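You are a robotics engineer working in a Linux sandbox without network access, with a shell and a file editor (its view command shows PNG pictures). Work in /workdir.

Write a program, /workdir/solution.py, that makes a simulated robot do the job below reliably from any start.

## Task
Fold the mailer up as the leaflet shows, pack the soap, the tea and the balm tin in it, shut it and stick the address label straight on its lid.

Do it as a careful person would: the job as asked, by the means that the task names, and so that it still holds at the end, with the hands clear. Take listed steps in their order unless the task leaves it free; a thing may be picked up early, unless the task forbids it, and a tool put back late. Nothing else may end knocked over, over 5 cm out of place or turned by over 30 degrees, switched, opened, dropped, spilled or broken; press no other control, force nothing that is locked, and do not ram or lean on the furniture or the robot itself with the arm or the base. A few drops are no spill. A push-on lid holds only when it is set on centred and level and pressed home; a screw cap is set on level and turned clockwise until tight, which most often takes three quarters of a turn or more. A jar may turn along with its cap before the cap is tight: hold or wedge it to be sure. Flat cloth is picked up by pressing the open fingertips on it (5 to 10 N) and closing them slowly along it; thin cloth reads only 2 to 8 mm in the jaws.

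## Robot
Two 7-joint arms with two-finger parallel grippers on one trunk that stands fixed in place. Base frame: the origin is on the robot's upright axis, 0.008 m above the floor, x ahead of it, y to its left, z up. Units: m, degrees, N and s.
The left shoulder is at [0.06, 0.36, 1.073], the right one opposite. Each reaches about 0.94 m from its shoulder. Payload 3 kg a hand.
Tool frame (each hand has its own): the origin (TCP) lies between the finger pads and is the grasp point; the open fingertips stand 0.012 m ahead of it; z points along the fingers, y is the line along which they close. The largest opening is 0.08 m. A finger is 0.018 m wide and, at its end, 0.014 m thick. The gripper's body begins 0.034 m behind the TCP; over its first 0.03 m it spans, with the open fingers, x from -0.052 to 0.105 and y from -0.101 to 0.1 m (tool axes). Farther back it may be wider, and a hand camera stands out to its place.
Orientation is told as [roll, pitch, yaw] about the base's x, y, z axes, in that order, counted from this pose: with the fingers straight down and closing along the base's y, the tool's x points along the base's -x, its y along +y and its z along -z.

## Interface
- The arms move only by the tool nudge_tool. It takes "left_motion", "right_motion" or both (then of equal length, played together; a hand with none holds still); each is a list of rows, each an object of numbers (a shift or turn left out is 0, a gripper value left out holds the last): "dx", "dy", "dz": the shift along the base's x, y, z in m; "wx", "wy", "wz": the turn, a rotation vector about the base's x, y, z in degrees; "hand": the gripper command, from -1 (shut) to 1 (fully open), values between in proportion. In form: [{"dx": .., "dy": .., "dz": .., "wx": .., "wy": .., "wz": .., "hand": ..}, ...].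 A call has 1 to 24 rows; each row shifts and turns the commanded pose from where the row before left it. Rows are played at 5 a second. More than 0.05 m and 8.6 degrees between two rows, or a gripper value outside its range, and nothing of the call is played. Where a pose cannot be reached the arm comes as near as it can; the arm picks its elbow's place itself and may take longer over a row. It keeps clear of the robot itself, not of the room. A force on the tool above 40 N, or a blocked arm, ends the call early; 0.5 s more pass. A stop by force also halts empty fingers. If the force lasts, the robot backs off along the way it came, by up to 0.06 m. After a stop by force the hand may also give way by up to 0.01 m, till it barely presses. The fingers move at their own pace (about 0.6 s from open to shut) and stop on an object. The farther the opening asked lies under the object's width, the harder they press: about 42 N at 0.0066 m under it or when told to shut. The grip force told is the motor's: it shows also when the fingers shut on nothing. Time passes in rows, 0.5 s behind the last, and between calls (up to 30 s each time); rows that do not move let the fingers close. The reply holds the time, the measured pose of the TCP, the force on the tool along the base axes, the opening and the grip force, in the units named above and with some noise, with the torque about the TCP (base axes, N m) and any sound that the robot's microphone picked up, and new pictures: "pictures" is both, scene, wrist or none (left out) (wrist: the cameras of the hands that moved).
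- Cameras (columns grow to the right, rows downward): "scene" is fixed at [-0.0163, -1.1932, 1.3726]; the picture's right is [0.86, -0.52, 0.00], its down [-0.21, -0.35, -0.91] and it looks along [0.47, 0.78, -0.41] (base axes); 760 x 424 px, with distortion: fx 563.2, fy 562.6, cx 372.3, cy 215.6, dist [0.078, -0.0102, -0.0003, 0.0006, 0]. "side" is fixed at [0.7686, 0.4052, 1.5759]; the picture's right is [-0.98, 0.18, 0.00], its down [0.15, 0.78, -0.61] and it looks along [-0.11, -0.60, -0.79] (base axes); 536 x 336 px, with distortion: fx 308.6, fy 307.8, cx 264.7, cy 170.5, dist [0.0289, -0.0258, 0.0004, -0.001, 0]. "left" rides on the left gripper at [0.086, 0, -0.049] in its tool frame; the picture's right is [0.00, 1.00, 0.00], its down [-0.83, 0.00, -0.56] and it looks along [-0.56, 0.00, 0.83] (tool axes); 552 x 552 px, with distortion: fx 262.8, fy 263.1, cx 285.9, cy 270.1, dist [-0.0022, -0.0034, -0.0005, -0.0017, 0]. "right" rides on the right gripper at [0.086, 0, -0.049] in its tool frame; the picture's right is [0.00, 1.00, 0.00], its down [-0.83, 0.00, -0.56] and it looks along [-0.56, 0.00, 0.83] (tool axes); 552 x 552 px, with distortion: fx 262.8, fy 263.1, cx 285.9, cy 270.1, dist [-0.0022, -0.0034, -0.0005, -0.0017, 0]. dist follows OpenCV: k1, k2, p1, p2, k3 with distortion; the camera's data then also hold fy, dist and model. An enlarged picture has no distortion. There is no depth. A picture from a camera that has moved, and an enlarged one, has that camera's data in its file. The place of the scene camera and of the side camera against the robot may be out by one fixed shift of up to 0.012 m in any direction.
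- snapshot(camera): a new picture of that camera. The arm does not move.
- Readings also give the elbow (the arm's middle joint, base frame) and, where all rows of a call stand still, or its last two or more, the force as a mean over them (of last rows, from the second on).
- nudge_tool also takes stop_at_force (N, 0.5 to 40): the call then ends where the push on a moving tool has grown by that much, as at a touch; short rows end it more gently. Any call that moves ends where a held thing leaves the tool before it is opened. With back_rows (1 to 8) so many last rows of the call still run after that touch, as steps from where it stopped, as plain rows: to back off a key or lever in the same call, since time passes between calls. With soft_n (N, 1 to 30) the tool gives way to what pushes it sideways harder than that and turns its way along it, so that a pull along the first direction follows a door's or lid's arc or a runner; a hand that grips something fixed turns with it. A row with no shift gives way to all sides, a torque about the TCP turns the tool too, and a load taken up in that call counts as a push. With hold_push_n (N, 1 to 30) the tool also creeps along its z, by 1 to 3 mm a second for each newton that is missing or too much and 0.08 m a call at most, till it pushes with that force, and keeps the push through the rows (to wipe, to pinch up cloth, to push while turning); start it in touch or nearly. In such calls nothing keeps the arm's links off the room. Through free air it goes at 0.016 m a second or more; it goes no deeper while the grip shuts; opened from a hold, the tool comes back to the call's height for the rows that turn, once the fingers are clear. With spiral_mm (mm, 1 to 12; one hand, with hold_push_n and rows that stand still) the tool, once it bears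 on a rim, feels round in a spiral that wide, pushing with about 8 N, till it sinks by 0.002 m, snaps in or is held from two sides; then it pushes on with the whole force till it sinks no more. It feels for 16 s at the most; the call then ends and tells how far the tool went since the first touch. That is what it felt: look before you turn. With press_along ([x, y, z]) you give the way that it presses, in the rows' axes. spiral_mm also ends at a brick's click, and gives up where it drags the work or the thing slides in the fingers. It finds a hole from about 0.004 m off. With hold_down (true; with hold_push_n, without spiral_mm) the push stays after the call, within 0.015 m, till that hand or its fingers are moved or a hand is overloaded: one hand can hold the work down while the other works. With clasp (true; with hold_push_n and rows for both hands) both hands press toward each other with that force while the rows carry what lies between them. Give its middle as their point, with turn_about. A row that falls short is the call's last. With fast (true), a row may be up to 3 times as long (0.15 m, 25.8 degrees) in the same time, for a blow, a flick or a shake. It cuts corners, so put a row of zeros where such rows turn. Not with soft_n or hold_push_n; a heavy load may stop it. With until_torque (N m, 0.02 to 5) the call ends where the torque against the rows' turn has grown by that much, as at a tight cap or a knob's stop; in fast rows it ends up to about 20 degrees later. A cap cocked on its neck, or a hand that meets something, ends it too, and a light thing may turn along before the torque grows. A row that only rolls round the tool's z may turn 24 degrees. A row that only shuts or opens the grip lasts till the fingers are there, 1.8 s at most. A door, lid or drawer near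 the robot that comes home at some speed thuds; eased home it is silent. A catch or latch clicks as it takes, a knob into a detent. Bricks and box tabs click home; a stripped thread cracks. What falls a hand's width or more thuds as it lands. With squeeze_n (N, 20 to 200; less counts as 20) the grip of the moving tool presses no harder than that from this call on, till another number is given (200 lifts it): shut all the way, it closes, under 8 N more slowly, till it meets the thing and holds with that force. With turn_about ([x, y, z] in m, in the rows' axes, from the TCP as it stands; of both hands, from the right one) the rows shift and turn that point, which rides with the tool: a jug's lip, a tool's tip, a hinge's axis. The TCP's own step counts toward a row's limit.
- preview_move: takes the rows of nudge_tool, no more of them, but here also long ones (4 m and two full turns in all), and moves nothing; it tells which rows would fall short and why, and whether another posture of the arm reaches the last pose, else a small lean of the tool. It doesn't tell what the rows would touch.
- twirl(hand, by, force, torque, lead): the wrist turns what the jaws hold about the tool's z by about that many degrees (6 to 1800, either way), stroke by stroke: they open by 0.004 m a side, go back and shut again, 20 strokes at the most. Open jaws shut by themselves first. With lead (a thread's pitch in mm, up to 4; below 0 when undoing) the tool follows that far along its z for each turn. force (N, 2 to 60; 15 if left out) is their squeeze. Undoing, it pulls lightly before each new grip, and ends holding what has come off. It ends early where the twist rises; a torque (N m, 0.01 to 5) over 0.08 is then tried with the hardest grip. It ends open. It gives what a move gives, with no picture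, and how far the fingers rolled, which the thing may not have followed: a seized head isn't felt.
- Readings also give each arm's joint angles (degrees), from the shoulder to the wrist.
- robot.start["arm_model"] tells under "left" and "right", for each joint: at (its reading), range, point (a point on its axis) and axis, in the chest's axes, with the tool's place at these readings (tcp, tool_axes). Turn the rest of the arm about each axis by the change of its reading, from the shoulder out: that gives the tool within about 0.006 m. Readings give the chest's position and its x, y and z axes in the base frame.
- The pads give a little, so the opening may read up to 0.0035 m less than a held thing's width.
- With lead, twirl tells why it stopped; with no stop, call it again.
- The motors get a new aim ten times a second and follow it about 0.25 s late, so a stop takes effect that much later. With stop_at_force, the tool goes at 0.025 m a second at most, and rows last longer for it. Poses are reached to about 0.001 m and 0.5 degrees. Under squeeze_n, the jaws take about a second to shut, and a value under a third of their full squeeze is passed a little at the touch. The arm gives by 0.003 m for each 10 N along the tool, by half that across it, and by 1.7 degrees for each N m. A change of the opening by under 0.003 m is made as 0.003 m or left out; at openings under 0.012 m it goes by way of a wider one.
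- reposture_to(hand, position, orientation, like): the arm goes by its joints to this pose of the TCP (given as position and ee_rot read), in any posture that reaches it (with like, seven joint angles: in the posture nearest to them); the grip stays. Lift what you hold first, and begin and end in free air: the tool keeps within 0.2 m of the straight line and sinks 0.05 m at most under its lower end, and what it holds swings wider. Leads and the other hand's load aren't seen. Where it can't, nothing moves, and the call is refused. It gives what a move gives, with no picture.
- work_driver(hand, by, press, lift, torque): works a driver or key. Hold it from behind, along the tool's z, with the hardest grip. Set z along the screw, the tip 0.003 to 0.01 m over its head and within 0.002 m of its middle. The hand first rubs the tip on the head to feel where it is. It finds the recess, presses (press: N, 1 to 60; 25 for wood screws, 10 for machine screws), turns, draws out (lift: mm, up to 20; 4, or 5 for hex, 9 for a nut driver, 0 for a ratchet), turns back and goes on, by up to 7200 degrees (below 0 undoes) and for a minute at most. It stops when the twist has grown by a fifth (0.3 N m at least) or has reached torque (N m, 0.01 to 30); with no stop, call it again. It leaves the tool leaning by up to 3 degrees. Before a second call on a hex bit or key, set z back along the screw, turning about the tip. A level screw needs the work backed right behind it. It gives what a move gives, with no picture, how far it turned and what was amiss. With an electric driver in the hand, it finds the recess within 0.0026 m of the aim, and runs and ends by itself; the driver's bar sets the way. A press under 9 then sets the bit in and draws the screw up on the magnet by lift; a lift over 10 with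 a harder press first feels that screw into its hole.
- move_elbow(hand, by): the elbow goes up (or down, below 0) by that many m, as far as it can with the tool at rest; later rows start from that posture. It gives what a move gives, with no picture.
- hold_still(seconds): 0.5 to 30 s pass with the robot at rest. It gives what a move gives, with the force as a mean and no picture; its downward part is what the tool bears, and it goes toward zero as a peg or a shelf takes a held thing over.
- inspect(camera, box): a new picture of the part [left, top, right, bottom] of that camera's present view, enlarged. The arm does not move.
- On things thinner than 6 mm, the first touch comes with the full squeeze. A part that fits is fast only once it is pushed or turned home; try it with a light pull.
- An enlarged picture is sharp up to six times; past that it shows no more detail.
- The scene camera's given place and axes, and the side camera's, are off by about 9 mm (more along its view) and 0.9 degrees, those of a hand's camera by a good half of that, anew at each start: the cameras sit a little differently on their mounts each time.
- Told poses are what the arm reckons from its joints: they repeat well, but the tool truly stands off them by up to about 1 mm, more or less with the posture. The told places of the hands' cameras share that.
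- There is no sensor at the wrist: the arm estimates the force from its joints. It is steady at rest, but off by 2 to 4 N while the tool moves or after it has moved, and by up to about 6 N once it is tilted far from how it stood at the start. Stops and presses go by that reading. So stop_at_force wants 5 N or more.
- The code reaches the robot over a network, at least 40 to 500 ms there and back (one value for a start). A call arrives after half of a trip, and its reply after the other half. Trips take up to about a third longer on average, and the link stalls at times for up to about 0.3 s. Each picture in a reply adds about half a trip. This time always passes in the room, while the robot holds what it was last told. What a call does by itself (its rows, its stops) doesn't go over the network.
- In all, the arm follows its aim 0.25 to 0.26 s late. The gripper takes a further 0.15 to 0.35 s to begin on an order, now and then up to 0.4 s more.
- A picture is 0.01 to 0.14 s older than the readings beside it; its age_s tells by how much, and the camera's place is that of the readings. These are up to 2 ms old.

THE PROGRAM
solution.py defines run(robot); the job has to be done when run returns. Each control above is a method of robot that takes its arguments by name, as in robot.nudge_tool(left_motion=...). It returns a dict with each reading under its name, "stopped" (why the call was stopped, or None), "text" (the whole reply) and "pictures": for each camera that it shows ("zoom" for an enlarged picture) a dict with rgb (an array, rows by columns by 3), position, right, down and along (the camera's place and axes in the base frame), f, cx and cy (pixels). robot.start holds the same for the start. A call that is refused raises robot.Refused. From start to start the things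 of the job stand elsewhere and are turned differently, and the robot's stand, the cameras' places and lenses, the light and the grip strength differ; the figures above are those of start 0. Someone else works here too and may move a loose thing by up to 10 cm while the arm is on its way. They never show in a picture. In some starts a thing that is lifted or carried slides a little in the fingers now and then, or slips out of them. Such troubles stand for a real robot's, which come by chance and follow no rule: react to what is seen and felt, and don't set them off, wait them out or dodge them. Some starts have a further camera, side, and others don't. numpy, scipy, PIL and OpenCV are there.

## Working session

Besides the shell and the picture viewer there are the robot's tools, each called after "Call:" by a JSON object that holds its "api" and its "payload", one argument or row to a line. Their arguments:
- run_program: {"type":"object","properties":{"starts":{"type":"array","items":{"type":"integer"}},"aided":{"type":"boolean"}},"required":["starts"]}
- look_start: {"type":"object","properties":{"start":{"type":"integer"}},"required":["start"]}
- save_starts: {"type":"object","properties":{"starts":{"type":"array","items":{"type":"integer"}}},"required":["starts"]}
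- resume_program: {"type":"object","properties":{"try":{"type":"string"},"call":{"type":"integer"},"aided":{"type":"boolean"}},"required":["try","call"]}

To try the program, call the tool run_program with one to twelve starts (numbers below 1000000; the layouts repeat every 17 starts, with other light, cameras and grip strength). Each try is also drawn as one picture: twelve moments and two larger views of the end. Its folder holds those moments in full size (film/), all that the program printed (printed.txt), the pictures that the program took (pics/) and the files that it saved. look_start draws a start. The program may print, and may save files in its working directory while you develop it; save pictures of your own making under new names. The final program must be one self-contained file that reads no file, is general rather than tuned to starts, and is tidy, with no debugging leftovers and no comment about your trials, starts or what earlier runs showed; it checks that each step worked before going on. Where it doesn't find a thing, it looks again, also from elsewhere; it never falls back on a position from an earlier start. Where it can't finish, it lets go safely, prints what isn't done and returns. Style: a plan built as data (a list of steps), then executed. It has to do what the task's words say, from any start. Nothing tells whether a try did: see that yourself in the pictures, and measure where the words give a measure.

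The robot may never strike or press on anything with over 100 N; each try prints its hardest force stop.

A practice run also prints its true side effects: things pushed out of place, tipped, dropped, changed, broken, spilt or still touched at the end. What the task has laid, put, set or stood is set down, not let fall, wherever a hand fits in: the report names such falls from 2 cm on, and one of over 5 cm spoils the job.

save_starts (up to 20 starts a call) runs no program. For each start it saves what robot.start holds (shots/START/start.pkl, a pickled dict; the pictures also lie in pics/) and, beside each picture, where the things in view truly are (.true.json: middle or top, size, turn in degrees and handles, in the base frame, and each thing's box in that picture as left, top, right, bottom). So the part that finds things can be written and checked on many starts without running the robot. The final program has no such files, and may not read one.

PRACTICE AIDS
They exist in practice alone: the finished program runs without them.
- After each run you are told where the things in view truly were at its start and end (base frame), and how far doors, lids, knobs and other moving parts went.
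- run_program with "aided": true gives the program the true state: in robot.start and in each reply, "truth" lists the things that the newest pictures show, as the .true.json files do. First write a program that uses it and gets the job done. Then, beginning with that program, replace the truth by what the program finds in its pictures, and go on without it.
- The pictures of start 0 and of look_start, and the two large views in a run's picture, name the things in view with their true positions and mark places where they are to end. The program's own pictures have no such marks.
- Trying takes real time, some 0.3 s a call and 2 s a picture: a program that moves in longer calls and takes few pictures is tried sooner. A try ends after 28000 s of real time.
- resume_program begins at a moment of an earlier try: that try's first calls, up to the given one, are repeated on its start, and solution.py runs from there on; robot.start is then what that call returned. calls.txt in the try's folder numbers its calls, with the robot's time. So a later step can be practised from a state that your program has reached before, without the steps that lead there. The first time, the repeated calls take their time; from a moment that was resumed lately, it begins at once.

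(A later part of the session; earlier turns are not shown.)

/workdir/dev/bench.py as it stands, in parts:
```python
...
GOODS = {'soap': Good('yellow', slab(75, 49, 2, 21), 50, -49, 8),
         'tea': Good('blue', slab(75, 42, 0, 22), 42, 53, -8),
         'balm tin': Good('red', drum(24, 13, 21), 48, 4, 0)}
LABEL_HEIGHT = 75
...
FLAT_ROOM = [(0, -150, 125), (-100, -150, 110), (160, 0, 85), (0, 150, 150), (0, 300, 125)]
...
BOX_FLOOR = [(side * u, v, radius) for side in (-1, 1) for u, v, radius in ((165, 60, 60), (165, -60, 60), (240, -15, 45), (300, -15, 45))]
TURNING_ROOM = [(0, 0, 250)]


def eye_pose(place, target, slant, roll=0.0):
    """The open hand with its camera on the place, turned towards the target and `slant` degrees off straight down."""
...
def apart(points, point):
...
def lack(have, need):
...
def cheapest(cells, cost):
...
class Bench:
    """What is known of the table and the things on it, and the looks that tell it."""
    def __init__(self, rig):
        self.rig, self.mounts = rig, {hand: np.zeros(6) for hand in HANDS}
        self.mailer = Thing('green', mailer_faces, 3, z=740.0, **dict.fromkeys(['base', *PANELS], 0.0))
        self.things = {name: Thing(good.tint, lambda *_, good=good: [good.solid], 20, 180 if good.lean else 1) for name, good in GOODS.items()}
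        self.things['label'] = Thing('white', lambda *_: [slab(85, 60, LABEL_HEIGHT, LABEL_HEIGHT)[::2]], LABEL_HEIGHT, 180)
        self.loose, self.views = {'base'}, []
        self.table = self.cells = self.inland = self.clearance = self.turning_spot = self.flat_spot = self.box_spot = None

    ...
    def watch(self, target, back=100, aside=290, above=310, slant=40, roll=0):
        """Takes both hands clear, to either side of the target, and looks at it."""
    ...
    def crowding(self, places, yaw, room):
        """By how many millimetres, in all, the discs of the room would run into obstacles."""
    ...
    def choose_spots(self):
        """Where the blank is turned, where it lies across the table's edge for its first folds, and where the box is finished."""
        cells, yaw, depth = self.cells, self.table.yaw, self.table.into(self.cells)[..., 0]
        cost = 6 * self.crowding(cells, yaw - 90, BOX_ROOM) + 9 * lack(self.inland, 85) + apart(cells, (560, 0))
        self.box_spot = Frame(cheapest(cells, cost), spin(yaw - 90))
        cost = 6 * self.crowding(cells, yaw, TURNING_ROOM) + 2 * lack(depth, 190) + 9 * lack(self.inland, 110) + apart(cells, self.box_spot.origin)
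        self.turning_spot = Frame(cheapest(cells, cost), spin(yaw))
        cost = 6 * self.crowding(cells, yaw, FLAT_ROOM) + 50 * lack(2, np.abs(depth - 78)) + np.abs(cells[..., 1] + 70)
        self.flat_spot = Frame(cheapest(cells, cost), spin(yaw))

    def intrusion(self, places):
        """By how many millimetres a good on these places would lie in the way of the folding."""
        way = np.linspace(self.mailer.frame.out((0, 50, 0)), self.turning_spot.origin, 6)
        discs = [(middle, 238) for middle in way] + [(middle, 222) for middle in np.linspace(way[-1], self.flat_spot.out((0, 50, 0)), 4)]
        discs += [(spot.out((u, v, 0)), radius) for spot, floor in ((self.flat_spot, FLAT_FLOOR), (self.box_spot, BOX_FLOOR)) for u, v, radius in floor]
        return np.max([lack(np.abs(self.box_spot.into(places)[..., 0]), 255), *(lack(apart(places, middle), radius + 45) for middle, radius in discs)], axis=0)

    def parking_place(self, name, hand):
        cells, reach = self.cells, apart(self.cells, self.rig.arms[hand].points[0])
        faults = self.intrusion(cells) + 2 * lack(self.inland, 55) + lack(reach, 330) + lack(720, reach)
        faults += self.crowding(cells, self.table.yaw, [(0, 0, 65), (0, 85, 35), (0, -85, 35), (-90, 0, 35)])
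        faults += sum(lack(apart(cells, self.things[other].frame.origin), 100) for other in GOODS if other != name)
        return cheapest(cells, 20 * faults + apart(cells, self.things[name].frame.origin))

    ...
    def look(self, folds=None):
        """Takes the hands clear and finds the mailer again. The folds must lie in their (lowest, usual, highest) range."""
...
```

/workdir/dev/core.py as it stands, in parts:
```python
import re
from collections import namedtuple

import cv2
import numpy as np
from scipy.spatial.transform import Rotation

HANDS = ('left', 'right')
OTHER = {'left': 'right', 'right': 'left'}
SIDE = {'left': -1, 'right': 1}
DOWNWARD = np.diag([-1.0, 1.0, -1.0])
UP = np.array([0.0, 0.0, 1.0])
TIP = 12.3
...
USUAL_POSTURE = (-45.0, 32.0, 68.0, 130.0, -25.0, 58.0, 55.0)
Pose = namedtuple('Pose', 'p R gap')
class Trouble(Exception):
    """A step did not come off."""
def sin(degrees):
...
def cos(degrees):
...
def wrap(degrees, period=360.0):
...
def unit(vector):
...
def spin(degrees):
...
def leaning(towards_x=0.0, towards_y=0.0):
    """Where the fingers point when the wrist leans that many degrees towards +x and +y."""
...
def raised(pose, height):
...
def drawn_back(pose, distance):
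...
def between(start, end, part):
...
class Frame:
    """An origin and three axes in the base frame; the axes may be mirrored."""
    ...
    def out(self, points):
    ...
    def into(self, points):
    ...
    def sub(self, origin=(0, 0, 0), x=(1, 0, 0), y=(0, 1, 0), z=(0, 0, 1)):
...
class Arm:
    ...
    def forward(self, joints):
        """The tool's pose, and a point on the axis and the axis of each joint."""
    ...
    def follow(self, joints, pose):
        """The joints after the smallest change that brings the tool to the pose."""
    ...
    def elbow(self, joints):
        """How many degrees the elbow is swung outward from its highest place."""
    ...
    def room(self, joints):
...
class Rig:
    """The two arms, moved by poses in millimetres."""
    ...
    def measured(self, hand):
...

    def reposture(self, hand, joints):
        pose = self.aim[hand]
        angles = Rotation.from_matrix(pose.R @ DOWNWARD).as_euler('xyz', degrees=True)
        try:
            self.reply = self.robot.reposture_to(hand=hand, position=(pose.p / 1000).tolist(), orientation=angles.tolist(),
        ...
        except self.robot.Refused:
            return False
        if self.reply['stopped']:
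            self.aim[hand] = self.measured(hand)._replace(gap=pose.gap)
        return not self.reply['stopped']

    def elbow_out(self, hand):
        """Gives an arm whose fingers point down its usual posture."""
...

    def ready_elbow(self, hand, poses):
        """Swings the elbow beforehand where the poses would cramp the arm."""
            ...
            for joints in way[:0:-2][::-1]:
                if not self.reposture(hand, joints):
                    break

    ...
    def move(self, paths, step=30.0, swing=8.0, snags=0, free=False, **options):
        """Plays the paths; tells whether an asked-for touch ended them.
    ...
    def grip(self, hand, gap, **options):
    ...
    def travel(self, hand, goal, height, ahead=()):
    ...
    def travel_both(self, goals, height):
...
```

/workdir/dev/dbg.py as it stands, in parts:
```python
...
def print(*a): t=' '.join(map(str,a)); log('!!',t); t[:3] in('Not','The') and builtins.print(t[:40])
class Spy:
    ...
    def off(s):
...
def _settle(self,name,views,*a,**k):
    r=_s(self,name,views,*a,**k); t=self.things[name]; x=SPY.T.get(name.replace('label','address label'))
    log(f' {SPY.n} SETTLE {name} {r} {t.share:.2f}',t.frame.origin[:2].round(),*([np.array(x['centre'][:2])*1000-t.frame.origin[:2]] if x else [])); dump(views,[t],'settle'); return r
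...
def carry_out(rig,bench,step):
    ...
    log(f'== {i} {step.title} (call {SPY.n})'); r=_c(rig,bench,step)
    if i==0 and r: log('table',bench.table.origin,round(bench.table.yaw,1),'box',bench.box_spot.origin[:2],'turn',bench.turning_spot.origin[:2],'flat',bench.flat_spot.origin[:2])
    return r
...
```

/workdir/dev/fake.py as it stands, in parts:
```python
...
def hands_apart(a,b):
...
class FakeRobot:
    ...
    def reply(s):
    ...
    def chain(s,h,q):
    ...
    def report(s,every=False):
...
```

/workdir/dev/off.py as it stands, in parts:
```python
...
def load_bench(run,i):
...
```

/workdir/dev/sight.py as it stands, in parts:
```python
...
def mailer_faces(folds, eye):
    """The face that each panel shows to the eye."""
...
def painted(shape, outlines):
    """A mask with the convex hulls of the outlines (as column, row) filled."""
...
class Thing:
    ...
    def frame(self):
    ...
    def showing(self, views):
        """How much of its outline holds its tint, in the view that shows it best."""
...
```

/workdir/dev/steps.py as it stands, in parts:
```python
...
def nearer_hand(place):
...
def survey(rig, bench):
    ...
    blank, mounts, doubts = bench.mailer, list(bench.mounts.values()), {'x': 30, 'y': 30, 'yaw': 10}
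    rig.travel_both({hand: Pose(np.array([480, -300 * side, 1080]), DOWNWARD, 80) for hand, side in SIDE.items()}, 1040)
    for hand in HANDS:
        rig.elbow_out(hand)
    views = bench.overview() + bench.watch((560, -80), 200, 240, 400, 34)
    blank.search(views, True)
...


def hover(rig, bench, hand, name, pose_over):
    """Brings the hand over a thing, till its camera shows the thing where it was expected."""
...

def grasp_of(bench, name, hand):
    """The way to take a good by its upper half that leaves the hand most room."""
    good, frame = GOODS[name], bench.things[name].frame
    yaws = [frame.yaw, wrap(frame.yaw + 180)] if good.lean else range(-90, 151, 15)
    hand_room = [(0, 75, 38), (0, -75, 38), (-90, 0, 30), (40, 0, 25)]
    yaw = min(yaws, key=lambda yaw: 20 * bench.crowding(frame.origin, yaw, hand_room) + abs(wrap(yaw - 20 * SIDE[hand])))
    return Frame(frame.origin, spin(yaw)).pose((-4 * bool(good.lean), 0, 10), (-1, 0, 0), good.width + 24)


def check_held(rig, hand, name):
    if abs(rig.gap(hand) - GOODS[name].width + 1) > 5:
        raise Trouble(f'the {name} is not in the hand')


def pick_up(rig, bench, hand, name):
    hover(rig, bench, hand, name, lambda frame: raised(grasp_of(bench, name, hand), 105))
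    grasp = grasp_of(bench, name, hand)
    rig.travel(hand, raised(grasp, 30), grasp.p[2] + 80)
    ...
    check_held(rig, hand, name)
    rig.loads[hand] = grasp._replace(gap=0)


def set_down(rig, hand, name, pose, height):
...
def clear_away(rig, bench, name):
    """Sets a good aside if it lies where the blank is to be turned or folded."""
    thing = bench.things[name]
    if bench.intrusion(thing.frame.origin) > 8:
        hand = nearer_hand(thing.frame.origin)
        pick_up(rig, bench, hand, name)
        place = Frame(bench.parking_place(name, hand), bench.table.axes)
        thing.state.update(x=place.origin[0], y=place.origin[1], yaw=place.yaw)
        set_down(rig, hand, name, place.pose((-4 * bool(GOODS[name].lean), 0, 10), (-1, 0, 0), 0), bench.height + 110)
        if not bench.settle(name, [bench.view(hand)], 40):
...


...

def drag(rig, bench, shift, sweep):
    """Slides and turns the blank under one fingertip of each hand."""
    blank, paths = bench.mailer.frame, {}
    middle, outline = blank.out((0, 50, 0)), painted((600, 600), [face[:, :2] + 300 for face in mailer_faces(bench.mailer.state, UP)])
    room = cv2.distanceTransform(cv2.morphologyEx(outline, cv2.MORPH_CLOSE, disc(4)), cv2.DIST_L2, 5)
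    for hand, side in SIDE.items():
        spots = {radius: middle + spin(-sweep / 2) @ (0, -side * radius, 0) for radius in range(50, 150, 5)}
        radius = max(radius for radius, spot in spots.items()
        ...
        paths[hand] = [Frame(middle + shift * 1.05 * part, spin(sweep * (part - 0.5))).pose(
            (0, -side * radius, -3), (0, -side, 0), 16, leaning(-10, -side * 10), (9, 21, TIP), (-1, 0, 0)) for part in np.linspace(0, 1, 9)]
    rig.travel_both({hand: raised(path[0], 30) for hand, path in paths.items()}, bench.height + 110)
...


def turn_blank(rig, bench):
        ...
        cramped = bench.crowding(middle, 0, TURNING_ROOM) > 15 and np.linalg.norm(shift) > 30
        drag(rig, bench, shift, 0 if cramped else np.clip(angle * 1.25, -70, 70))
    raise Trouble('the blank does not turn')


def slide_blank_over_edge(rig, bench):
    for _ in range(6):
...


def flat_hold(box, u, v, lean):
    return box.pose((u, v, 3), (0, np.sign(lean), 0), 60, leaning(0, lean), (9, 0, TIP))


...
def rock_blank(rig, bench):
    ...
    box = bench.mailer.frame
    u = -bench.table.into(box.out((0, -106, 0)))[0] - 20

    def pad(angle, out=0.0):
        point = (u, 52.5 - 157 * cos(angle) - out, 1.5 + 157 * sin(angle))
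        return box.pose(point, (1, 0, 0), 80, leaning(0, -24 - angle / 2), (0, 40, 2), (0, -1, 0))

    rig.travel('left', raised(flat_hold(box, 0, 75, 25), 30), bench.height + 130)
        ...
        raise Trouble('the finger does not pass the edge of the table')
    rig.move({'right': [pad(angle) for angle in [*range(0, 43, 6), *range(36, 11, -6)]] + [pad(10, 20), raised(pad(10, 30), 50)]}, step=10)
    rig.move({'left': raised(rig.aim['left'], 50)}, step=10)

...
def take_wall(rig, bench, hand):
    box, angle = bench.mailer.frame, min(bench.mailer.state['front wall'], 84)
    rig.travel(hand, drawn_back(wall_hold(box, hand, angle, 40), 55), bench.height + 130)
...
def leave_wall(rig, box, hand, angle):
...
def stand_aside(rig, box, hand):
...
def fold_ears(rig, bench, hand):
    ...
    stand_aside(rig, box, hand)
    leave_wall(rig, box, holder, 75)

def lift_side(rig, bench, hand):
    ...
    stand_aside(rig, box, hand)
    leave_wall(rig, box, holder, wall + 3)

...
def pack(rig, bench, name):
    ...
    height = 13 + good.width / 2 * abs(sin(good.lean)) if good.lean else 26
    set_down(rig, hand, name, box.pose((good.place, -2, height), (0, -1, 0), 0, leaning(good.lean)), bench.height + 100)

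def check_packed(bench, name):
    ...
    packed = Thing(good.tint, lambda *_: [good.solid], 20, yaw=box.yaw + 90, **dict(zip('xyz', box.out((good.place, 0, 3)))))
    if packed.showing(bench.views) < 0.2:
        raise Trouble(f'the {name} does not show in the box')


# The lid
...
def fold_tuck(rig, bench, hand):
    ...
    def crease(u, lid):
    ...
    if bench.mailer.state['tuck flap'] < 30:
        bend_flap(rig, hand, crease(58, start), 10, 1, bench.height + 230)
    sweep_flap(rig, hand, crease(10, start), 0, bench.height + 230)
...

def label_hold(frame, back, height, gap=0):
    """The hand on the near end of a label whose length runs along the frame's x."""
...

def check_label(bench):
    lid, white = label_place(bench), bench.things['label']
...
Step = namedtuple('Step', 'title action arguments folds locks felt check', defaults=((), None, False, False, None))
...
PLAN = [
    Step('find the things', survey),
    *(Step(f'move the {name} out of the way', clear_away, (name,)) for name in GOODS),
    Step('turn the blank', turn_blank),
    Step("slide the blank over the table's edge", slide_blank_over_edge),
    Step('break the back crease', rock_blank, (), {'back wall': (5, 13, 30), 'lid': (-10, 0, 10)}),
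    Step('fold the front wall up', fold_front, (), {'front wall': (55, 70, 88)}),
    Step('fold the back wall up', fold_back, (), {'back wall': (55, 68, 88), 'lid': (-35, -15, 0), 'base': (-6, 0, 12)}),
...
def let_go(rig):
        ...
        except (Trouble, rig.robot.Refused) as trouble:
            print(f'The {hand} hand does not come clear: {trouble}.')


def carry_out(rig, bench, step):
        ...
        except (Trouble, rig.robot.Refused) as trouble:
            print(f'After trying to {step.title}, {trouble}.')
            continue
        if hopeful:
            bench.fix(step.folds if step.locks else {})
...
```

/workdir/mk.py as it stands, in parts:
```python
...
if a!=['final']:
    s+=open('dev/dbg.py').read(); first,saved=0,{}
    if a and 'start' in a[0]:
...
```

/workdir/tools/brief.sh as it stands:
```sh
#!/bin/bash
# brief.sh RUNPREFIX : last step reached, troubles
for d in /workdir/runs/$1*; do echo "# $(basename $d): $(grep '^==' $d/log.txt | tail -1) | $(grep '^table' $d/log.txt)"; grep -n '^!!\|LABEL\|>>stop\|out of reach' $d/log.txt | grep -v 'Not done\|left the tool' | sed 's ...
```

```bash
cd /workdir && cat dev/fake.py; cat dev/geo.py; grep -h "out of reach" runs/091_start{19,20}/log.txt | cut -c1-220 | head -3; python - <<'E'
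import pickle
s=pickle.load(open('/workdir/shots/0/start.pkl','rb')); print(s['arm_model']['right']['range'])
E
```

```text
# offline stand-in robot (kinematics only): FakeRobot() for Rig; .report() lists ease / clearances per step
import sys,pickle,functools
exec(''.join(open(f'/workdir/dev/{n}.py').read() for n in('core','steps','dbg')))
from scipy.spatial import cKDTree
_cloud=functools.lru_cache(None)(hand_cloud)
def hand_cloud(gap): return _cloud(round(gap/4)*4)
@functools.lru_cache(None)
def _tree(g):
    C=np.vstack(list(_cloud(g).values())); return cKDTree(C),C[::5]
def hands_apart(a,b):
    t,_=_tree(round(a.gap/8)*8); _,C=_tree(round(b.gap/8)*8)
    return min(99,t.query((b.p+C@b.R.T-a.p)@a.R,distance_upper_bound=60)[0].min())
class FakeRobot:
    Refused=ValueError
    def __init__(s,n=15):
        s.start=pickle.load(open(f'/workdir/shots/{n}/start.pkl','rb')); s.arm={h:Arm(s.start,h) for h in HANDS}
        s.q={h:s.arm[h].zero.copy() for h in HANDS}; s.pose={h:s.arm[h].tool._replace(gap=80) for h in HANDS}; s.log=[]; s.n=0; s.el=0
        s.start.update(s.reply())
    def reply(s):
        r={'text':'','stopped':None}; s.n+=1
        for h in HANDS:
            p=s.pose[h]; r.update({h+'_position':list(p.p/1000),h+'_ee_rot':list(Rotation.from_matrix(p.R@DOWNWARD).as_euler('xyz',degrees=True)),h+'_gripper_width':max(p.gap,2.9)/1000,h+'_joint angles':list(s.q[h]),h+'_finger_force':0,h+'_wrist_force':[0,0,0]})
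        return r
    def tag(s): return '/'.join([x.name for x in traceback.extract_stack()[1:-2] if x.name not in('move','run','<module>','travel','grip','bear','ready_elbow')][-2:])
    def nudge_tool(s,**k):
        hs=[h for h in HANDS if h+'_motion' in k]; tag=s.tag()+':'+''.join(h[0] for h in hs)
        for i in range(len(k[hs[0]+'_motion'])):
            for h in hs:
                r=k[h+'_motion'][i]; p=s.pose[h]; d=np.array([r['dx'],r['dy'],r['dz']]); w=[r['wx'],r['wy'],r['wz']]
                assert np.linalg.norm(d)<=.05 and np.linalg.norm(w)<=8.6
                s.pose[h]=Pose(p.p+d*1000,turn(w)@p.R,(r['hand']+1)*40); s.q[h]=s.arm[h].follow(s.q[h],s.pose[h])
            s.log.append((tag,dict(s.pose),dict(s.q),s.el))
        return s.reply()
    def move_elbow(s,hand,by):
        a=s.arm[hand]; z=a.elbow(s.q[hand])[1]+by*1000; s.q[hand]=min(a.postures(s.q[hand]),key=lambda q:abs(a.elbow(q)[1]-z)); s.el+=1; return s.reply()
    def reposture_to(s,hand,position,orientation,like): s.q[hand]=np.array(like); s.el+=1; s.pose[hand]=Pose(np.array(position)*1000,Rotation.from_euler('xyz',orientation,degrees=True).as_matrix()@DOWNWARD,s.pose[hand].gap); return s.reply()
    def chain(s,h,q):
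        t,P,X=s.arm[h].forward(q); K=[P[0],P[3],P[4],t.p-t.R[:,2]*207,t.p-t.R[:,2]*110]
        return np.vstack([np.linspace(a,b,8) for a,b in zip(K,K[1:])])
    def report(s,every=False):
        import itertools
        for tag,g in itertools.groupby(s.log,lambda x:x[0]):
            g=list(g); q6=lim=hh=aa=999; sw=[]; miss=0
            for _,p,q,_ in g:
                for h in HANDS:
                    if h[0] in tag.split(':')[1]:
                        a=s.arm[h]; q6=min(q6,q[h][5]); m=np.min([q[h]-a.range[:,0],a.range[:,1]-q[h]],0); sw.append(a.elbow(q[h])); miss=max(miss,np.linalg.norm(a.forward(q[h])[0].p-p[h].p))
                        if m.min()<lim: lim,j=m.min(),m.argmin()+1
                if np.linalg.norm(p['left'].p-p['right'].p)<330: hh=min(hh,hands_apart(p['left'],p['right']))
                aa=min(aa,np.linalg.norm(s.chain('left',q['left'])[:,None]-s.chain('right',q['right']),axis=2).min())
            if every or q6<20 or lim<8 or hh<15 or aa<140 or miss>2: print(f'{tag:32s} q6 {q6:3.0f} lim{j} {lim:3.0f} elbow {min(sw):3.0f}..{max(sw):3.0f} hands {hh:3.0f} arms {aa:3.0f} miss {miss:.0f}')
        print('calls',s.n,'elbow moves',s.el); s.log=[]
def rep(*a,**k): pass
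def apart(a,b): return (0,)
class SPY: T={}; n=0
def hand_cloud(gap):
    def prism(z0,z1,b0,b1,st=4):
        out=[]
        n=max(2,int(abs(z1-z0)/st)+1)
        for i,t in enumerate(np.linspace(0,1,n)):
            b=np.array(b0)*(1-t)+np.array(b1)*t
            X,Y=np.meshgrid(np.linspace(b[0],b[1],max(2,int(abs(b[1]-b[0])/st)+1)),np.linspace(b[2],b[3],max(2,int(abs(b[3]-b[2])/st)+1)))
            k=np.ones(X.shape,bool)
            if 0<i<n-1: k[1:-1,1:-1]=False
            out.append(np.c_[X[k],Y[k],np.full(k.sum(),z0+(z1-z0)*t)])
        return np.vstack(out)
    g=gap/2; a=np.radians(np.arange(0,360,8))
    return {'f+':prism(12.3,-34,(-9,9,g,g+14),(-10.5,10.5,g,g+26),2),'f-':prism(12.3,-34,(-9,9,-g,-g-14),(-10.5,10.5,-g,-g-26),2),
      'body':np.vstack([prism(-34,-70,(-18,18,-101,101),(-30,30,-101,101),5),prism(-70,-100,(-30,30,-101,101),(-30,30,-101,95),5)]),'dark':prism(-47,-95,(-54,-32,-20,20),(-54,-32,-20,20)),'cam':prism(-48,-85,(72,108,-18,18),(72,108,-18,18)),
      'wrist':np.vstack([np.c_[45*np.cos(a),45*np.sin(a),a*0+z] for z in range(-100,-260,-8)]+[prism(-120,-160,(-30,30,-97,0),(-30,30,-97,0),6)])}
 99 rock_blank/travel  |2,-0 0 t0|-2,3,22| >>right hand out of reach, approached as far as the arm can: row 16 (row 16: the arm would meet the robot's body
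 116 rock_blank/travel  |1,0 -0 t0|0,2,22| >>right hand out of reach, approached as far as the arm can: row 15 (row 15: the arm would meet the robot's body
 120 let_go  |-0,1 -0 t0|| >>right hand out of reach, approached as far as the arm can: row 2 (row 2: the arm would meet the robot's body; 
[[-164.0, 164.0], [-99.0, 99.0], [-164.0, 164.0], [6.0, 174.0], [-164.0, 164.0], [-33.0, 179.0], [-209.0, 119.0]]
```

```bash
cd /workdir && python - <<'E'
s=open('dev/fake.py').read()
s=s.replace("import sys,pickle,functools\n","import sys,pickle,functools,traceback,itertools\n").replace("exec(''.join(open(f'/workdir/dev/{n}.py').read() for n in('core','steps','dbg')))","exec(''.join(open(f'/workdir/dev/{n}.py').read() for n in('off','steps','geo')))")
s=s.replace("s.start=pickle.load(open(f'/workdir/shots/{n}/start.pkl','rb'));","s.start=pickle.load(open(f'/workdir/shots/{n%17}/start.pkl','rb')); s.step=0;")
a=s.index("    def move_elbow"); b=s.index("    def reposture_to"); s=s[:a]+s[b:]
s=s.replace("tag=s.tag()+","tag=f'{s.step} '+s.tag()+").replace("'ready_elbow')][-2:])","'ready_elbow','travel_both','_drag','play','_look')][-1:])")
a=s.index("    def report")
s=s[:a]+'''    def report(s,every=False):
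        for tag,g in itertools.groupby(s.log,lambda x:x[0]):
            g=list(g); q6=lim=hh=aa=999; sw=[]; miss=q4=0
            for _,p,q,_ in g[::2]+g[-1:]:
                for h in HANDS:
                    if h[0] in tag.split(':')[1]:
                        a=s.arm[h]; q6=min(q6,q[h][5]); q4=max(q4,q[h][3]); m=np.min([q[h]-a.range[:,0],a.range[:,1]-q[h]],0); sw.append(a.elbow(q[h])); miss=max(miss,np.linalg.norm(a.forward(q[h])[0].p-p[h].p))
                        if m.min()<lim: lim,j=m.min(),m.argmin()+1
                if np.linalg.norm(p['left'].p-p['right'].p)<330: hh=min(hh,hands_apart(p['left'],p['right']))
                aa=min(aa,np.linalg.norm(s.chain('left',q['left'])[:,None]-s.chain('right',q['right']),axis=2).min())
            if every or q6<10 or lim<8 or q4>163 or hh<10 or aa<125 or miss>2: print(f'  {tag:24s} q6 {q6:.0f} q4 {q4:.0f} lim{j} {lim:.0f} el {min(sw):.0f}..{max(sw):.0f}'+f' hands {hh:.0f}'*int(hh<15)+f' arms {aa:.0f}'*int(aa<140)+f' miss {miss:.0f}'*int(miss>2))
        s.log=[]
def _look(b,folds=None):
    b.mailer.state.update({n:u for n,(_,u,_) in (folds or {}).items()}); m=b.mailer.frame.out((0,50*cos(b.mailer.state['back wall']),0))
    b.watch(m) if b.mailer.state['lid']<80 else b.watch(m,100,300,220,52); return b.mailer.frame
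Bench.look=_look; Bench.view=lambda b,h:None; Bench.settle=lambda *a:True
_d=drag
def _drag(rig,b,shift,sweep):
    _d(rig,b,shift,sweep); m=b.mailer.frame.out((0,50,0))+shift; y=wrap(b.mailer.state['yaw']+.8*sweep); p=m-spin(y)@(0,50,0); b.mailer.state.update(x=p[0],y=p[1],yaw=y)
drag=_drag
def press_on(rig,hand,pose,force): rig.move({hand:pose})
def pinch_board(rig,hand,*a): rig.grip(hand,0)
def check_held(*a): pass
def play(run,first=1,last=99,edit=None,every=False,quiet=False):
    r=FakeRobot(int(run.split('start')[1])); rig=Rig(r); b=load_bench(run,1); b.rig=rig; b.choose_spots()
    if edit: edit(b)
    rig.travel_both({h:Pose(np.array([480,-300*sd,1080]),DOWNWARD,80) for h,sd in SIDE.items()},1040)
    for h in HANDS: rig.elbow_out(h)
    for i,st in enumerate(PLAN[:last]):
        r.step=i
        if i<first:
            b.mailer.state.update({n:u for n,(_,u,_) in (st.folds or {}).items()})
            for k,sp in((5,b.flat_spot),(9,b.box_spot)):
                if i==k: b.mailer.state.update(x=sp.origin[0],y=sp.origin[1],yaw=sp.yaw)
            if i==first-1: b.look(); r.log=[]
            continue
        st.action(rig,b,*st.arguments)
        if st.folds is not None: b.look(st.folds)
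    if not quiet: print(run,'edge',round(b.table.origin[0]),round(b.table.yaw),'flat',b.flat_spot.origin[:2],'box',b.box_spot.origin[:2],'swings',r.el); r.report(every)
    return r,b
if __name__=='__main__' and len(sys.argv)>2:
    for run in sys.argv[3:]: play(run,int(sys.argv[1]),int(sys.argv[2]))
'''
open('dev/fake.py','w').write(s)
E
time python dev/fake.py 1 99 086_start24 091_start19 091_start22 091_start17
```

```text
086_start24 edge 417 0 flat [496. -72.] box [556.   4.] swings 44
  13 roll_side:r           q6 38 q4 137 lim2 24 el 58..67 hands 4
091_start19 edge 305 1 flat [384. -28.] box [572.  96.] swings 63
  6 rock_blank:r           q6 23 q4 168 lim4 6 el 62..87
  6 watch:lr               q6 38 q4 171 lim4 3 el 53..80
  8 fold_back:l            q6 36 q4 167 lim4 7 el 65..81
  8 watch:lr               q6 50 q4 165 lim4 9 el 70..87
  13 roll_side:r           q6 36 q4 130 lim2 24 el 57..66 hands 4
  21 bend_flap:l           q6 3 q4 135 lim5 7 el 6..43 miss 4
  23 take_label:r          q6 31 q4 167 lim4 7 el 15..34 miss 7
091_start22 edge 378 -4 flat [452. -72.] box [560.   0.] swings 52
  6 rock_blank:r           q6 30 q4 164 lim4 10 el 65..82
  6 watch:lr               q6 39 q4 166 lim4 8 el 60..81
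  13 roll_side:r           q6 38 q4 141 lim2 24 el 59..67 hands 4
  21 bend_flap:l           q6 15 q4 129 lim5 6 el 17..51
091_start17 edge 478 0 flat [556. -72.] box [564.   0.] swings 36
  2 pick_up:l              q6 70 q4 40 lim2 14 el -159..26 miss 2
  9 turn_tray:r            q6 34 q4 131 lim2 8 el 52..77
  13 roll_side:r           q6 39 q4 136 lim2 22 el 59..68 hands 4
real	0m28.351s
user	0m28.291s
sys	0m0.124s
```

```bash
cd /workdir && python - <<'E'
s=open('dev/steps.py').read()
# goods: neighbours
a=s.index("def grasp_of"); b=s.index("def check_held")
s=s[:a]+'''def grasp_of(bench, name, hand):
    """The way to take a good by its upper half that leaves the fingers and the hand most room."""
    good, frame = GOODS[name], bench.things[name].frame
    solids = [bench.things[other].frame.out(GOODS[other].solid) for other in GOODS if other != name]
    others = np.vstack([np.linspace(solid, np.roll(solid, shift, axis=0), 12).reshape(-1, 3) for solid in solids for shift in (2, 4)])

    def fault(yaw, back, spare):
        along, across, _ = np.abs(Frame(frame.origin, spin(yaw)).into(others) + (back, 0, 0)).T
        return (300 * np.minimum(lack(along, 15), lack(across, good.width / 2 + spare + 22)).max()
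                + 20 * bench.crowding(frame.origin, yaw, HAND_ROOM) + abs(wrap(yaw - 20 * SIDE[hand])) + 9 * abs(back - 4) - 9 * spare)

    yaws, backs = ([frame.yaw, wrap(frame.yaw + 180)], range(-20, 21, 8)) if good.lean else (range(-90, 151, 15), [0])
    yaw, back, spare = min(product(yaws, backs, (12, 6)), key=lambda way: fault(*way))
    return Frame(frame.origin, spin(yaw)).pose((-back, 0, 10), (-1, 0, 0), good.width + 2 * spare)


'''+s[b:]
s=s.replace("""    rig.loads[hand] = grasp._replace(gap=0)
""","""    rig.loads[hand] = grasp._replace(gap=0)
    return (grasp.p - bench.things[name].frame.origin) @ grasp.R[:, 0]
""").replace("""def pick_up(rig, bench, hand, name):
""","""def pick_up(rig, bench, hand, name):
    \"\"\"Tells how far from its middle the good is held.\"\"\"
""")
s=s.replace("""    \"\"\"Sets a good aside if it lies where the blank is to be turned or folded.\"\"\"
    thing = bench.things[name]
    if bench.intrusion(thing.frame.origin) > 8:
        hand = nearer_hand(thing.frame.origin)
        pick_up(rig, bench, hand, name)
""","""    \"\"\"Sets a good aside if it lies where the blank is to be turned or folded, or close to another.\"\"\"
    thing = bench.things[name]
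    if max(bench.intrusion(thing.frame.origin), bench.jostling(name, thing.frame.origin)) > 8:
        hand = nearer_hand(thing.frame.origin)
        back = pick_up(rig, bench, hand, name)
""").replace("place.pose((-4 * bool(GOODS[name].lean), 0, 10)","place.pose((-back, 0, 10)")
s=s.replace("""    pick_up(rig, bench, hand, name)
    rig.travel(hand, box.pose((SIDE[hand] * 270""","""    back = pick_up(rig, bench, hand, name)
    rig.travel(hand, box.pose((SIDE[hand] * 270""").replace("box.pose((good.place, -2, height)","box.pose((good.place, min(2 - back, -2 - back / 2), height)")
s=s.replace("""    if packed.showing(bench.views) < 0.2:
        raise Trouble(f'the {name} does not show in the box')
""","""    if packed.showing(bench.views) < 0.2:
        raise Trouble(f'the {name} does not show in the box')
    bench.things[name] = packed
""")
# sliding
s=s.replace('''def drag(rig, bench, shift, sweep):
    """Slides and turns the blank under one fingertip of each hand."""
    blank, paths = bench.mailer.frame, {}
    middle, outline = blank.out((0, 50, 0)), painted((600, 600), [face[:, :2] + 300 for face in mailer_faces(bench.mailer.state, UP)])
''','''def drag(rig, bench, middle, shift, sweep):
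    """Slides and turns the blank under one fingertip of each hand, set on its flat part to either side of the middle."""
    blank, paths = bench.mailer.frame, {}
    outline = painted((600, 600), [face[:, :2] + 300 for face in mailer_faces(bench.mailer.state, UP)])
''').replace("for radius in range(50, 150, 5)}","for radius in range(50, int(min(150, 235 - blank.into(middle)[1])), 5)}")
s=s.replace("drag(rig, bench, shift, 0 if cramped","drag(rig, bench, middle, shift, 0 if cramped")
a=s.index("def slide_blank_over_edge"); b=s.index("def flat_hold")
s=s[:a]+'''def slide_blank(rig, bench, spot, middle, tolerance):
    """Slides the blank to the spot by the part round its point `middle`."""
    for _ in range(6):
        blank = bench.mailer.frame
        angle = wrap(spot.yaw - blank.yaw)
        if np.all(np.abs([*spot.into(blank.origin)[:2], angle]) < tolerance):
            return
        drag(rig, bench, blank.out(middle), spot.out(middle) - blank.out(middle), np.clip(angle * 1.25, -70, 70))
        bench.look()
    raise Trouble('the blank does not slide')


def slide_over_edge(rig, bench):
    turn_blank(rig, bench)
    slide_blank(rig, bench, bench.edge_spot, (0, 50, 0), (9, 20, 5))


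def slide_inland(rig, bench):
    bench.look()
    slide_blank(rig, bench, bench.flat_spot, (0, 150, 0), (40, 25, 10))


'''+s[b:]
s=s.replace("""        return box.pose(point, (1, 0, 0), 80, leaning(0, -24 - angle / 2), (0, 40, 2), (0, -1, 0))
""","""        fingers = leaning(0, -min(16 + 2 * angle, 24 + angle / 2)) * cos(away) - (sin(away), 0, 0)
        return box.pose(point, (-1, 0, 0), 80, fingers, (0, 40, 2), (0, -1, 0))
""").replace("""    u = -bench.table.into(box.out((0, -106, 0)))[0] - 20
""","""    u, away = -bench.table.into(box.out((0, -106, 0)))[0] - 20, np.interp(bench.table.origin[0], (290, 480), (33, 5))
""").replace("for angle in [*range(0, 43, 6),","for angle in [0, 3, *range(6, 43, 6),")
s=s.replace("""    Step("slide the blank over the table's edge", slide_blank_over_edge),
""","""    Step("slide the blank over the table's edge", slide_over_edge),
""").replace("""    Step('turn the blank', turn_blank),
""","").replace("""    Step('fold the front wall up',""","""    Step('slide the blank back', slide_inland),
    Step('fold the front wall up',""")
s=s.replace("box, angle = bench.mailer.frame, min(bench.mailer.state['front wall'], 84)","box, angle = bench.mailer.frame, np.clip(bench.mailer.state['front wall'] + 8, 76, 86)")
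s=s.replace("leave_wall(rig, box, holder, 75)","leave_wall(rig, box, holder, 80)").replace("leave_wall(rig, box, holder, wall + 3)","leave_wall(rig, box, holder, wall + 2)")
# label with either hand
a=s.index("def label_hold"); b=s.index("def check_label")
s=s[:a]+'''def label_hold(frame, hand, back, height, gap=0):
    """The hand on the near end of a label whose length runs along the frame's x."""
    return frame.pose((-back, 0, height), (0, -SIDE[hand], 0), gap, (cos(43), 0, -sin(43)))


def label_place(bench):
    return bench.mailer.frame.sub((0, 1.5, 57), (0, 1, 0), (-1, 0, 0))


def take_label(rig, bench):
    """Peels the label off the feeder with a hand that has room for it; tells which."""
    wrist = bench.things['label'].frame.out((-270, 0, 0))
    hand = min(HANDS, key=lambda hand: abs(apart(wrist, rig.arms[hand].points[0]) - LABEL_REACH))
    rig.travel(OTHER[hand], Pose(np.array([380, -680 * SIDE[OTHER[hand]], 1080]), DOWNWARD, 20), bench.height + 200)
    frame = hover(rig, bench, hand, 'label', lambda frame: frame.pose((-40, 0, LABEL_HEIGHT + 100), (-1, 0, 0), 80))
    hold = partial(label_hold, frame.sub((0, 0, LABEL_HEIGHT)), hand)
    rig.travel(hand, hold(70, 0, 30), bench.height + 165, [hold(31, 0), hold(13, 110)])
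    rig.move({hand: hold(31, 0, 30)}, step=8)
    pinch_board(rig, hand, 'label', 2.8)
    rig.move({hand: [hold(13, 60), hold(13, 110)]}, step=5)
    return hand


def stick_label(rig, bench):
    """One hand lays the label's far end on the lid; the other pins it there, and dabs it down when the first has slipped off."""
    lid, hand = label_place(bench).sub((3, 0, 0)), take_label(rig, bench)
    hold, helper = partial(label_hold, lid, hand), OTHER[hand]

    def dab(along, height, gap, lean=0):
        return lid.pose((along, 0, height), (1, 0, 0), gap, leaning(lean), (9 * np.sign(lean), 0, TIP))

    rig.travel(hand, hold(8, 70), lid.origin[2] + 120, [hold(28, 14)])
    rig.move({hand: [hold(*place) for place in ((8, 54), (11, 50), (19, 40), (24, 30), (27.5, 20), (29, 15))]}, step=3)
    stand_aside(rig, bench.mailer.frame, helper)
    rig.travel(helper, drawn_back(dab(34, 0, 20, 26), 30), lid.origin[2] + 120, [dab(-34, 0, 20)])
    rig.move({helper: [dab(34, 4, 20, 26), dab(34, -8, 20, 26)]}, step=5)
    rig.move({hand: [hold(23.5, 21, 16)] * 4})
    rig.move({hand: [hold(30, 19, 16), hold(46, 19, 16)]}, step=2)
    rig.move({hand: [hold(70, 19, 16), hold(80, 50, 16)]}, step=8)
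    rig.move({hand: label_hold(lid.sub((0, -250 * SIDE[hand], 0)), hand, 0, 100, 16)})
    stand_aside(rig, bench.mailer.frame, hand)
    rig.move({helper: dab(34, 17, 20, 26)})
    rig.move({helper: [dab(along, height, gap) for gap in (4, 30) for along in (33, 16, 0, -16, -33) for height in (10, -6, -6, 10)]}, step=6)
    rig.move({helper: raised(rig.aim[helper], 60)})


'''+s[b:]
s=s.replace("LABEL_REACH","490")
s=s.replace("""            print(f'The {hand} hand does not come clear: {trouble}.')
""","""            print(f'The {hand} hand does not come clear: {trouble}.')
    rig.rest()
""")
s=s.replace("""            print(f'After trying to {step.title}, {trouble}.')
""","""            print(f'After trying to {step.title}, {trouble}.')
            rig.rest()
""")
s=s.replace("""    rig.travel_both({hand: Pose(np.array([480, -300 * side, 1080]), DOWNWARD, 80) for hand, side in SIDE.items()}, 1040)
    for hand in HANDS:
        rig.elbow_out(hand)
""","""    rig.rest()
""")
open('dev/steps.py','w').write(s)

s=open('dev/core.py').read()
s=s.replace("from collections import namedtuple\n","from collections import namedtuple\nfrom contextlib import suppress\nfrom functools import partial\nfrom itertools import product\n")
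s=s.replace('''    def reposture(self, hand, joints):
        pose = self.aim[hand]
''','''    def reposture(self, hand, pose, joints):
''').replace("""        if self.reply['stopped']:
            self.aim[hand] = self.measured(hand)._replace(gap=pose.gap)
        return not""","""        self.aim[hand] = (self.measured(hand) if self.reply['stopped'] else pose)._replace(gap=self.aim[hand].gap)
        return not""").replace("self.reposture(hand, joints):","self.reposture(hand, self.aim[hand], joints):")
a=s.index("    def elbow_out"); b=s.index("    def ready_elbow")
s=s[:a]+'''    def rest(self):
        """Takes the hands up over the table and gives the arms their usual posture."""
        goals = {hand: Pose(np.array([480.0, -300 * side, 1080]), DOWNWARD, 80) for hand, side in SIDE.items()}
        with suppress(Trouble, self.robot.Refused):
            self.travel_both(goals, 1000)
        for hand, goal in goals.items():
            arm, joints = self.arms[hand], np.array(USUAL_POSTURE)
            for part in np.linspace(0.2, 1, 8):
                joints = arm.follow(joints, between(arm.forward(joints)[0], goal, part))
            self.reposture(hand, goal, joints)

'''+s[b:]
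open('dev/core.py','w').write(s)

s=open('dev/bench.py').read()
s=s.replace("TURNING_ROOM = [(0, 0, 250)]\n","TURNING_ROOM = [(0, 0, 250)]\nEDGE_ROOM = [(-40, -170, 110), (160, 0, 85), (0, 150, 150)]\nHAND_ROOM = [(0, 75, 38), (0, -75, 38), (-90, 0, 30), (40, 0, 25)]\n")
s=s.replace("self.turning_spot = self.flat_spot = self.box_spot = None","self.turning_spot = self.edge_spot = self.flat_spot = self.box_spot = None")
s=s.replace("where it lies across the table's edge for its first folds, and where","where it lies across the table's edge, where its walls go up and where")
s=s.replace("""        cost = 6 * self.crowding(cells, yaw, FLAT_ROOM) + 50 * lack(2, np.abs(depth - 78)) + np.abs(cells[..., 1] + 70)
        self.flat_spot = Frame(cheapest(cells, cost), spin(yaw))
""","""        cost = 6 * self.crowding(cells, yaw, FLAT_ROOM) + 9 * lack(depth, 78) + apart(cells, (490, -70))
        self.flat_spot = Frame(cheapest(cells, cost), spin(yaw))
        cost = 6 * self.crowding(cells, yaw, EDGE_ROOM) + 50 * lack(2, np.abs(depth - 78)) + np.abs(cells[..., 1] - self.flat_spot.origin[1])
        self.edge_spot = Frame(cheapest(cells, cost), spin(yaw))
""")
s=s.replace("""        discs = [(middle, 238) for middle in way] + [(middle, 222) for middle in np.linspace(way[-1], self.flat_spot.out((0, 50, 0)), 4)]
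""","""        discs = [(middle, 238) for middle in way] + [(middle, 222) for middle in np.linspace(way[-1], self.edge_spot.out((0, 50, 0)), 4)]
""")
s=s.replace("""    def parking_place(""","""    def jostling(self, name, places):
        return sum(lack(apart(places, self.things[other].frame.origin), 110) for other in GOODS if other != name)

    def parking_place(""").replace("""        faults += sum(lack(apart(cells, self.things[other].frame.origin), 100) for other in GOODS if other != name)
""","").replace("faults = self.intrusion(cells) + 2","faults = self.intrusion(cells) + self.jostling(name, cells) + 2")
open('dev/bench.py','w').write(s)

s=open('dev/fake.py').read()
s=s.replace("""def _drag(rig,b,shift,sweep):
    _d(rig,b,shift,sweep); m=b.mailer.frame.out((0,50,0))+shift; y=wrap(b.mailer.state['yaw']+.8*sweep); p=m-spin(y)@(0,50,0);""","""def _drag(rig,b,m,shift,sweep):
    _d(rig,b,m,shift,sweep); y=wrap(b.mailer.state['yaw']+.8*sweep); p=m+shift-spin(y)@b.mailer.frame.into(m);""")
a=s.index("    rig.travel_both({h:Pose"); b=s.index("    for i,st in enumerate"); s=s[:a]+"    rig.rest()\n"+s[b:]
s=s.replace("((5,b.flat_spot),","((4,b.edge_spot),(6,b.flat_spot),")
open('dev/fake.py','w').write(s)
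s=open('dev/dbg.py').read()
s=s.replace("'flat',bench.flat_spot.origin[:2])","'flat',bench.flat_spot.origin[:2],'edge',bench.edge_spot.origin[:2])")
open('dev/dbg.py','w').write(s)
E
python dev/fake.py 1 99 091_start19 091_start20 091_start22 091_start18
cat > /tmp/c.py <<'E'
import sys; sys.argv=sys.argv[:1]
exec(open('/workdir/dev/fake.py').read())
for n in range(17):
    T={}
    for f in glob.glob(f'/workdir/shots/{n}/pics/*.true.json'):
        j=json.load(open(f)); T.update({t['name']:t for t in (j if isinstance(j,list) else j['things'])})
    L=T.get('address label')
    if not L: print(n,'none'); continue
    def ed(b): b.things['label'].state.update(x=L['centre'][0]*1000,y=L['centre'][1]*1000,yaw=wrap(L['yaw']+90))
    r,b=play('086_start24',23,99,ed,quiet=True); w=b.things['label'].frame.out((-270,0,0))
    print(n,b.things['label'].frame.origin[:2],round(wrap(L['yaw']+90)),[round(apart(w,b.rig.arms[h].points[0])) for h in HANDS]); r.report()
E
python /tmp/c.py
```

```text
091_start19 edge 305 1 flat [508.  12.] box [572.  96.] swings 55
  4 watch:lr               q6 32 q4 165 lim4 9 el 37..80
  5 rock_blank:l           q6 48 q4 163 lim4 11 el 79..81
  5 watch:lr               q6 43 q4 164 lim4 10 el 62..80
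  6 watch:lr               q6 74 q4 163 lim4 11 el 64..77
  6 drag:lr                q6 44 q4 166 lim4 8 el 51..78
  13 roll_side:r           q6 41 q4 130 lim2 19 el 62..70 hands 4
  21 bend_flap:l           q6 -0 q4 137 lim5 6 el 4..38 miss 13
091_start20 edge 306 7 flat [488. -72.] box [532.  32.] swings 60
  13 roll_side:r           q6 31 q4 135 lim2 30 el 49..62 hands 4
091_start22 edge 378 -4 flat [488. -72.] box [560.   0.] swings 52
  13 roll_side:r           q6 49 q4 141 lim2 14 el 70..78 hands 4
091_start18 edge 484 -6 flat [556. -72.] box [572.   0.] swings 44
  12 raise_back:r          q6 50 q4 123 lim7 8 el 47..54
  13 roll_side:r           q6 36 q4 140 lim2 23 el 59..66 hands 4
  21 bend_flap:l           q6 10 q4 125 lim5 10 el 12..47
0 [ 900. -338.] -8 [874, 576]
1 [ 864. -393.] -17 [867, 548]
2 [ 512. -326.] -13 [653, 211]
3 [ 653. -361.] 23 [895, 361]
4 [ 832. -342.] -29 [783, 556]
5 [ 738. -513.] -9 [927, 426]
6 [ 842. -363.] -8 [857, 516]
7 [ 669. -365.] 29 [933, 397]
8 [ 783. -531.] 23 [1104, 549]
9 [ 654. -417.] 8 [878, 340]
10 [ 617. -407.] -20 [740, 307]
11 [ 799. -372.] 29 [999, 523]
12 [ 724. -475.] -37 [808, 451]
13 [ 738. -465.] 8 [955, 435]
14 [ 704. -471.] 13 [970, 418]
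15 [ 814. -453.] -28 [858, 517]
16 [ 591. -479.] -21 [793, 280]
```

```bash
cd /workdir && python - <<'E'
s=open('dev/steps.py').read()
s=s.replace("leaning(-10, -side * 10), (9, 21, TIP), (-1, 0, 0))","leaning(10 * away, -side * 10), (9, 21, TIP), (away, 0, 0))")
s=s.replace("    blank, paths = bench.mailer.frame, {}\n","    blank, paths, away = bench.mailer.frame, {}, 1 if middle[0] + shift[0] / 2 < 520 else -1\n")
s=s.replace("crease(58, start), 10, 1,","crease(58, start), TL, 1,")
open('dev/steps.py','w').write(s)
s=open('dev/bench.py').read()
s=s.replace("np.abs(cells[..., 1] - self.flat_spot.origin[1])","np.abs(cells[..., 1] + 75)")
open('dev/bench.py','w').write(s)
E
cat > /tmp/c.py <<'E'
import sys; sys.argv=sys.argv[:1]
exec(open('/workdir/dev/fake.py').read())
for TL in(-25,-10,10,25,40):
    o=[]
    for run in('091_start19','091_start20','091_start22','091_start18','086_start24'):
        r,b=play(run,21,22,quiet=True); Q=np.array([q['left'] for t,p,q,_ in r.log if 'bend' in t]); o.append(f'{Q[:,5].min():.0f}/{np.abs(Q[:,4]).max():.0f}/{Q[:,3].max():.0f}')
    print(TL,*o)
TL=10
play('091_start19',4,9)
def ed(b): b.table.origin[0]=280; b.inland=b.inland+25; b.choose_spots()
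play('091_start20',4,9,ed)
E
python /tmp/c.py; grep -A3 "bend_flap" runs/089_start24/joints.txt | sed -n '/^40[3-9]/p'
```

```text
-25 63/120/140 62/107/146 61/116/139 59/119/138 60/112/141
-10 44/137/140 49/122/146 45/132/139 44/136/138 48/128/141
10 0/162/140 18/148/146 17/158/139 8/161/138 19/154/141
25 34/178/140 -0/171/146 30/177/139 28/178/138 -5/176/141
40 7/169/140 22/184/146 17/169/139 15/165/138 17/177/141
091_start19 edge 305 1 flat [508.  12.] box [572.  96.] swings 13
091_start20 edge 280 7 flat [488. -72.] box [532.  32.] swings 17
  4 drag:lr                q6 8 q4 151 lim4 23 el 20..58
  5 watch:lr               q6 40 q4 163 lim4 11 el 64..77
  6 watch:lr               q6 75 q4 163 lim4 11 el 67..77
  6 drag:lr                q6 49 q4 163 lim4 11 el 65..77
  8 fold_back:l            q6 22 q4 148 lim2 7 el 67..83 hands 13
404 nudge  -34   70   86   92  -57   82  -32| -39   60   65  131 -118   53  103 bend_flap/travel
405 repos  -30   54   71   94  -38   72  -40| -40   61   65  131 -119   54  102 ready_elbow/reposture
406 nudge  -29   56   68   97  -40   66  -39| -40   61   65  131 -119   54  102 fold_tuck/bend_flap
407 nudge  -29   56   68   97  -40   66  -39| -40   61   65  131 -119   54  102 pinch_board/grip
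408 nudge  -24   30   51  122 -100   24   15| -40   61   65  131 -119   54  103 fold_tuck/bend_flap
409 nudge  -24   31   51  122 -100   24   15| -40   61   65  131 -119   54  103 bend_flap/grip
```

```bash
cd /workdir && sed -i 's/crease(58, start), TL/crease(TU, start), TL/' dev/steps.py && cat > /tmp/c.py <<'E'
import sys; sys.argv=sys.argv[:1]
exec(open('/workdir/dev/fake.py').read())
for TU,TL in((58,10),(70,-10),(66,-4),(62,0)):
    o=[]
    for run in('091_start19','091_start20','091_start18'):
        r,b=play(run,21,22,quiet=True); L=[q for t,p,q,_ in r.log if 'bend' in t]; Q=np.array([q['left'] for q in L]); aa=min(np.linalg.norm(r.chain('left',q['left'])[:,None]-r.chain('right',q['right']),axis=2).min() for q in L)
        o.append(f'{Q[:,5].min():.0f}/{np.abs(Q[:,4]).max():.0f}/{aa:.0f}')
    print(TU,TL,*o)
E
python /tmp/c.py
```

```text
58 10 0/162/184 18/148/185 8/161/185
70 -10 43/139/135 48/123/135 43/137/135
66 -4 35/146/153 39/130/153 36/144/152
62 0 30/151/162 33/134/162 31/149/162
```

```bash
cd /workdir && python - <<'E'
s=open('dev/steps.py').read()
s=s.replace("crease(TU, start), TL","crease(66, start), -4")
s=s.replace("""    return Frame(frame.origin, spin(yaw)).pose((-back, 0, 10), (-1, 0, 0), good.width + 2 * spare)
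""","""    shoulder = (bench.rig.arms[hand].points[0] - frame.origin)[:2] @ spin(yaw)[:2, :2]
    stretch = unit(shoulder) * np.interp(np.linalg.norm(shoulder), (730, 800), (0, 10))
    return Frame(frame.origin, spin(yaw)).pose((-back, 0, 10), (-1, 0, 0), good.width + 2 * spare, leaning(*stretch))
""")
s=s.replace("""or close to another.\"\"\"
    thing = bench.things[name]
    if max(bench.intrusion(thing.frame.origin), bench.jostling(name, thing.frame.origin)) > 8:
        hand = nearer_hand(thing.frame.origin)
""","""close to another, or at arm's length.\"\"\"
    thing = bench.things[name]
    spot, hand = thing.frame.origin, nearer_hand(thing.frame.origin)
    if max(bench.intrusion(spot), bench.jostling(name, spot), apart(spot, rig.arms[hand].points[0]) - 730) > 8:
""")
open('dev/steps.py','w').write(s)
E
./mk.py
```

```text
(no output)
```

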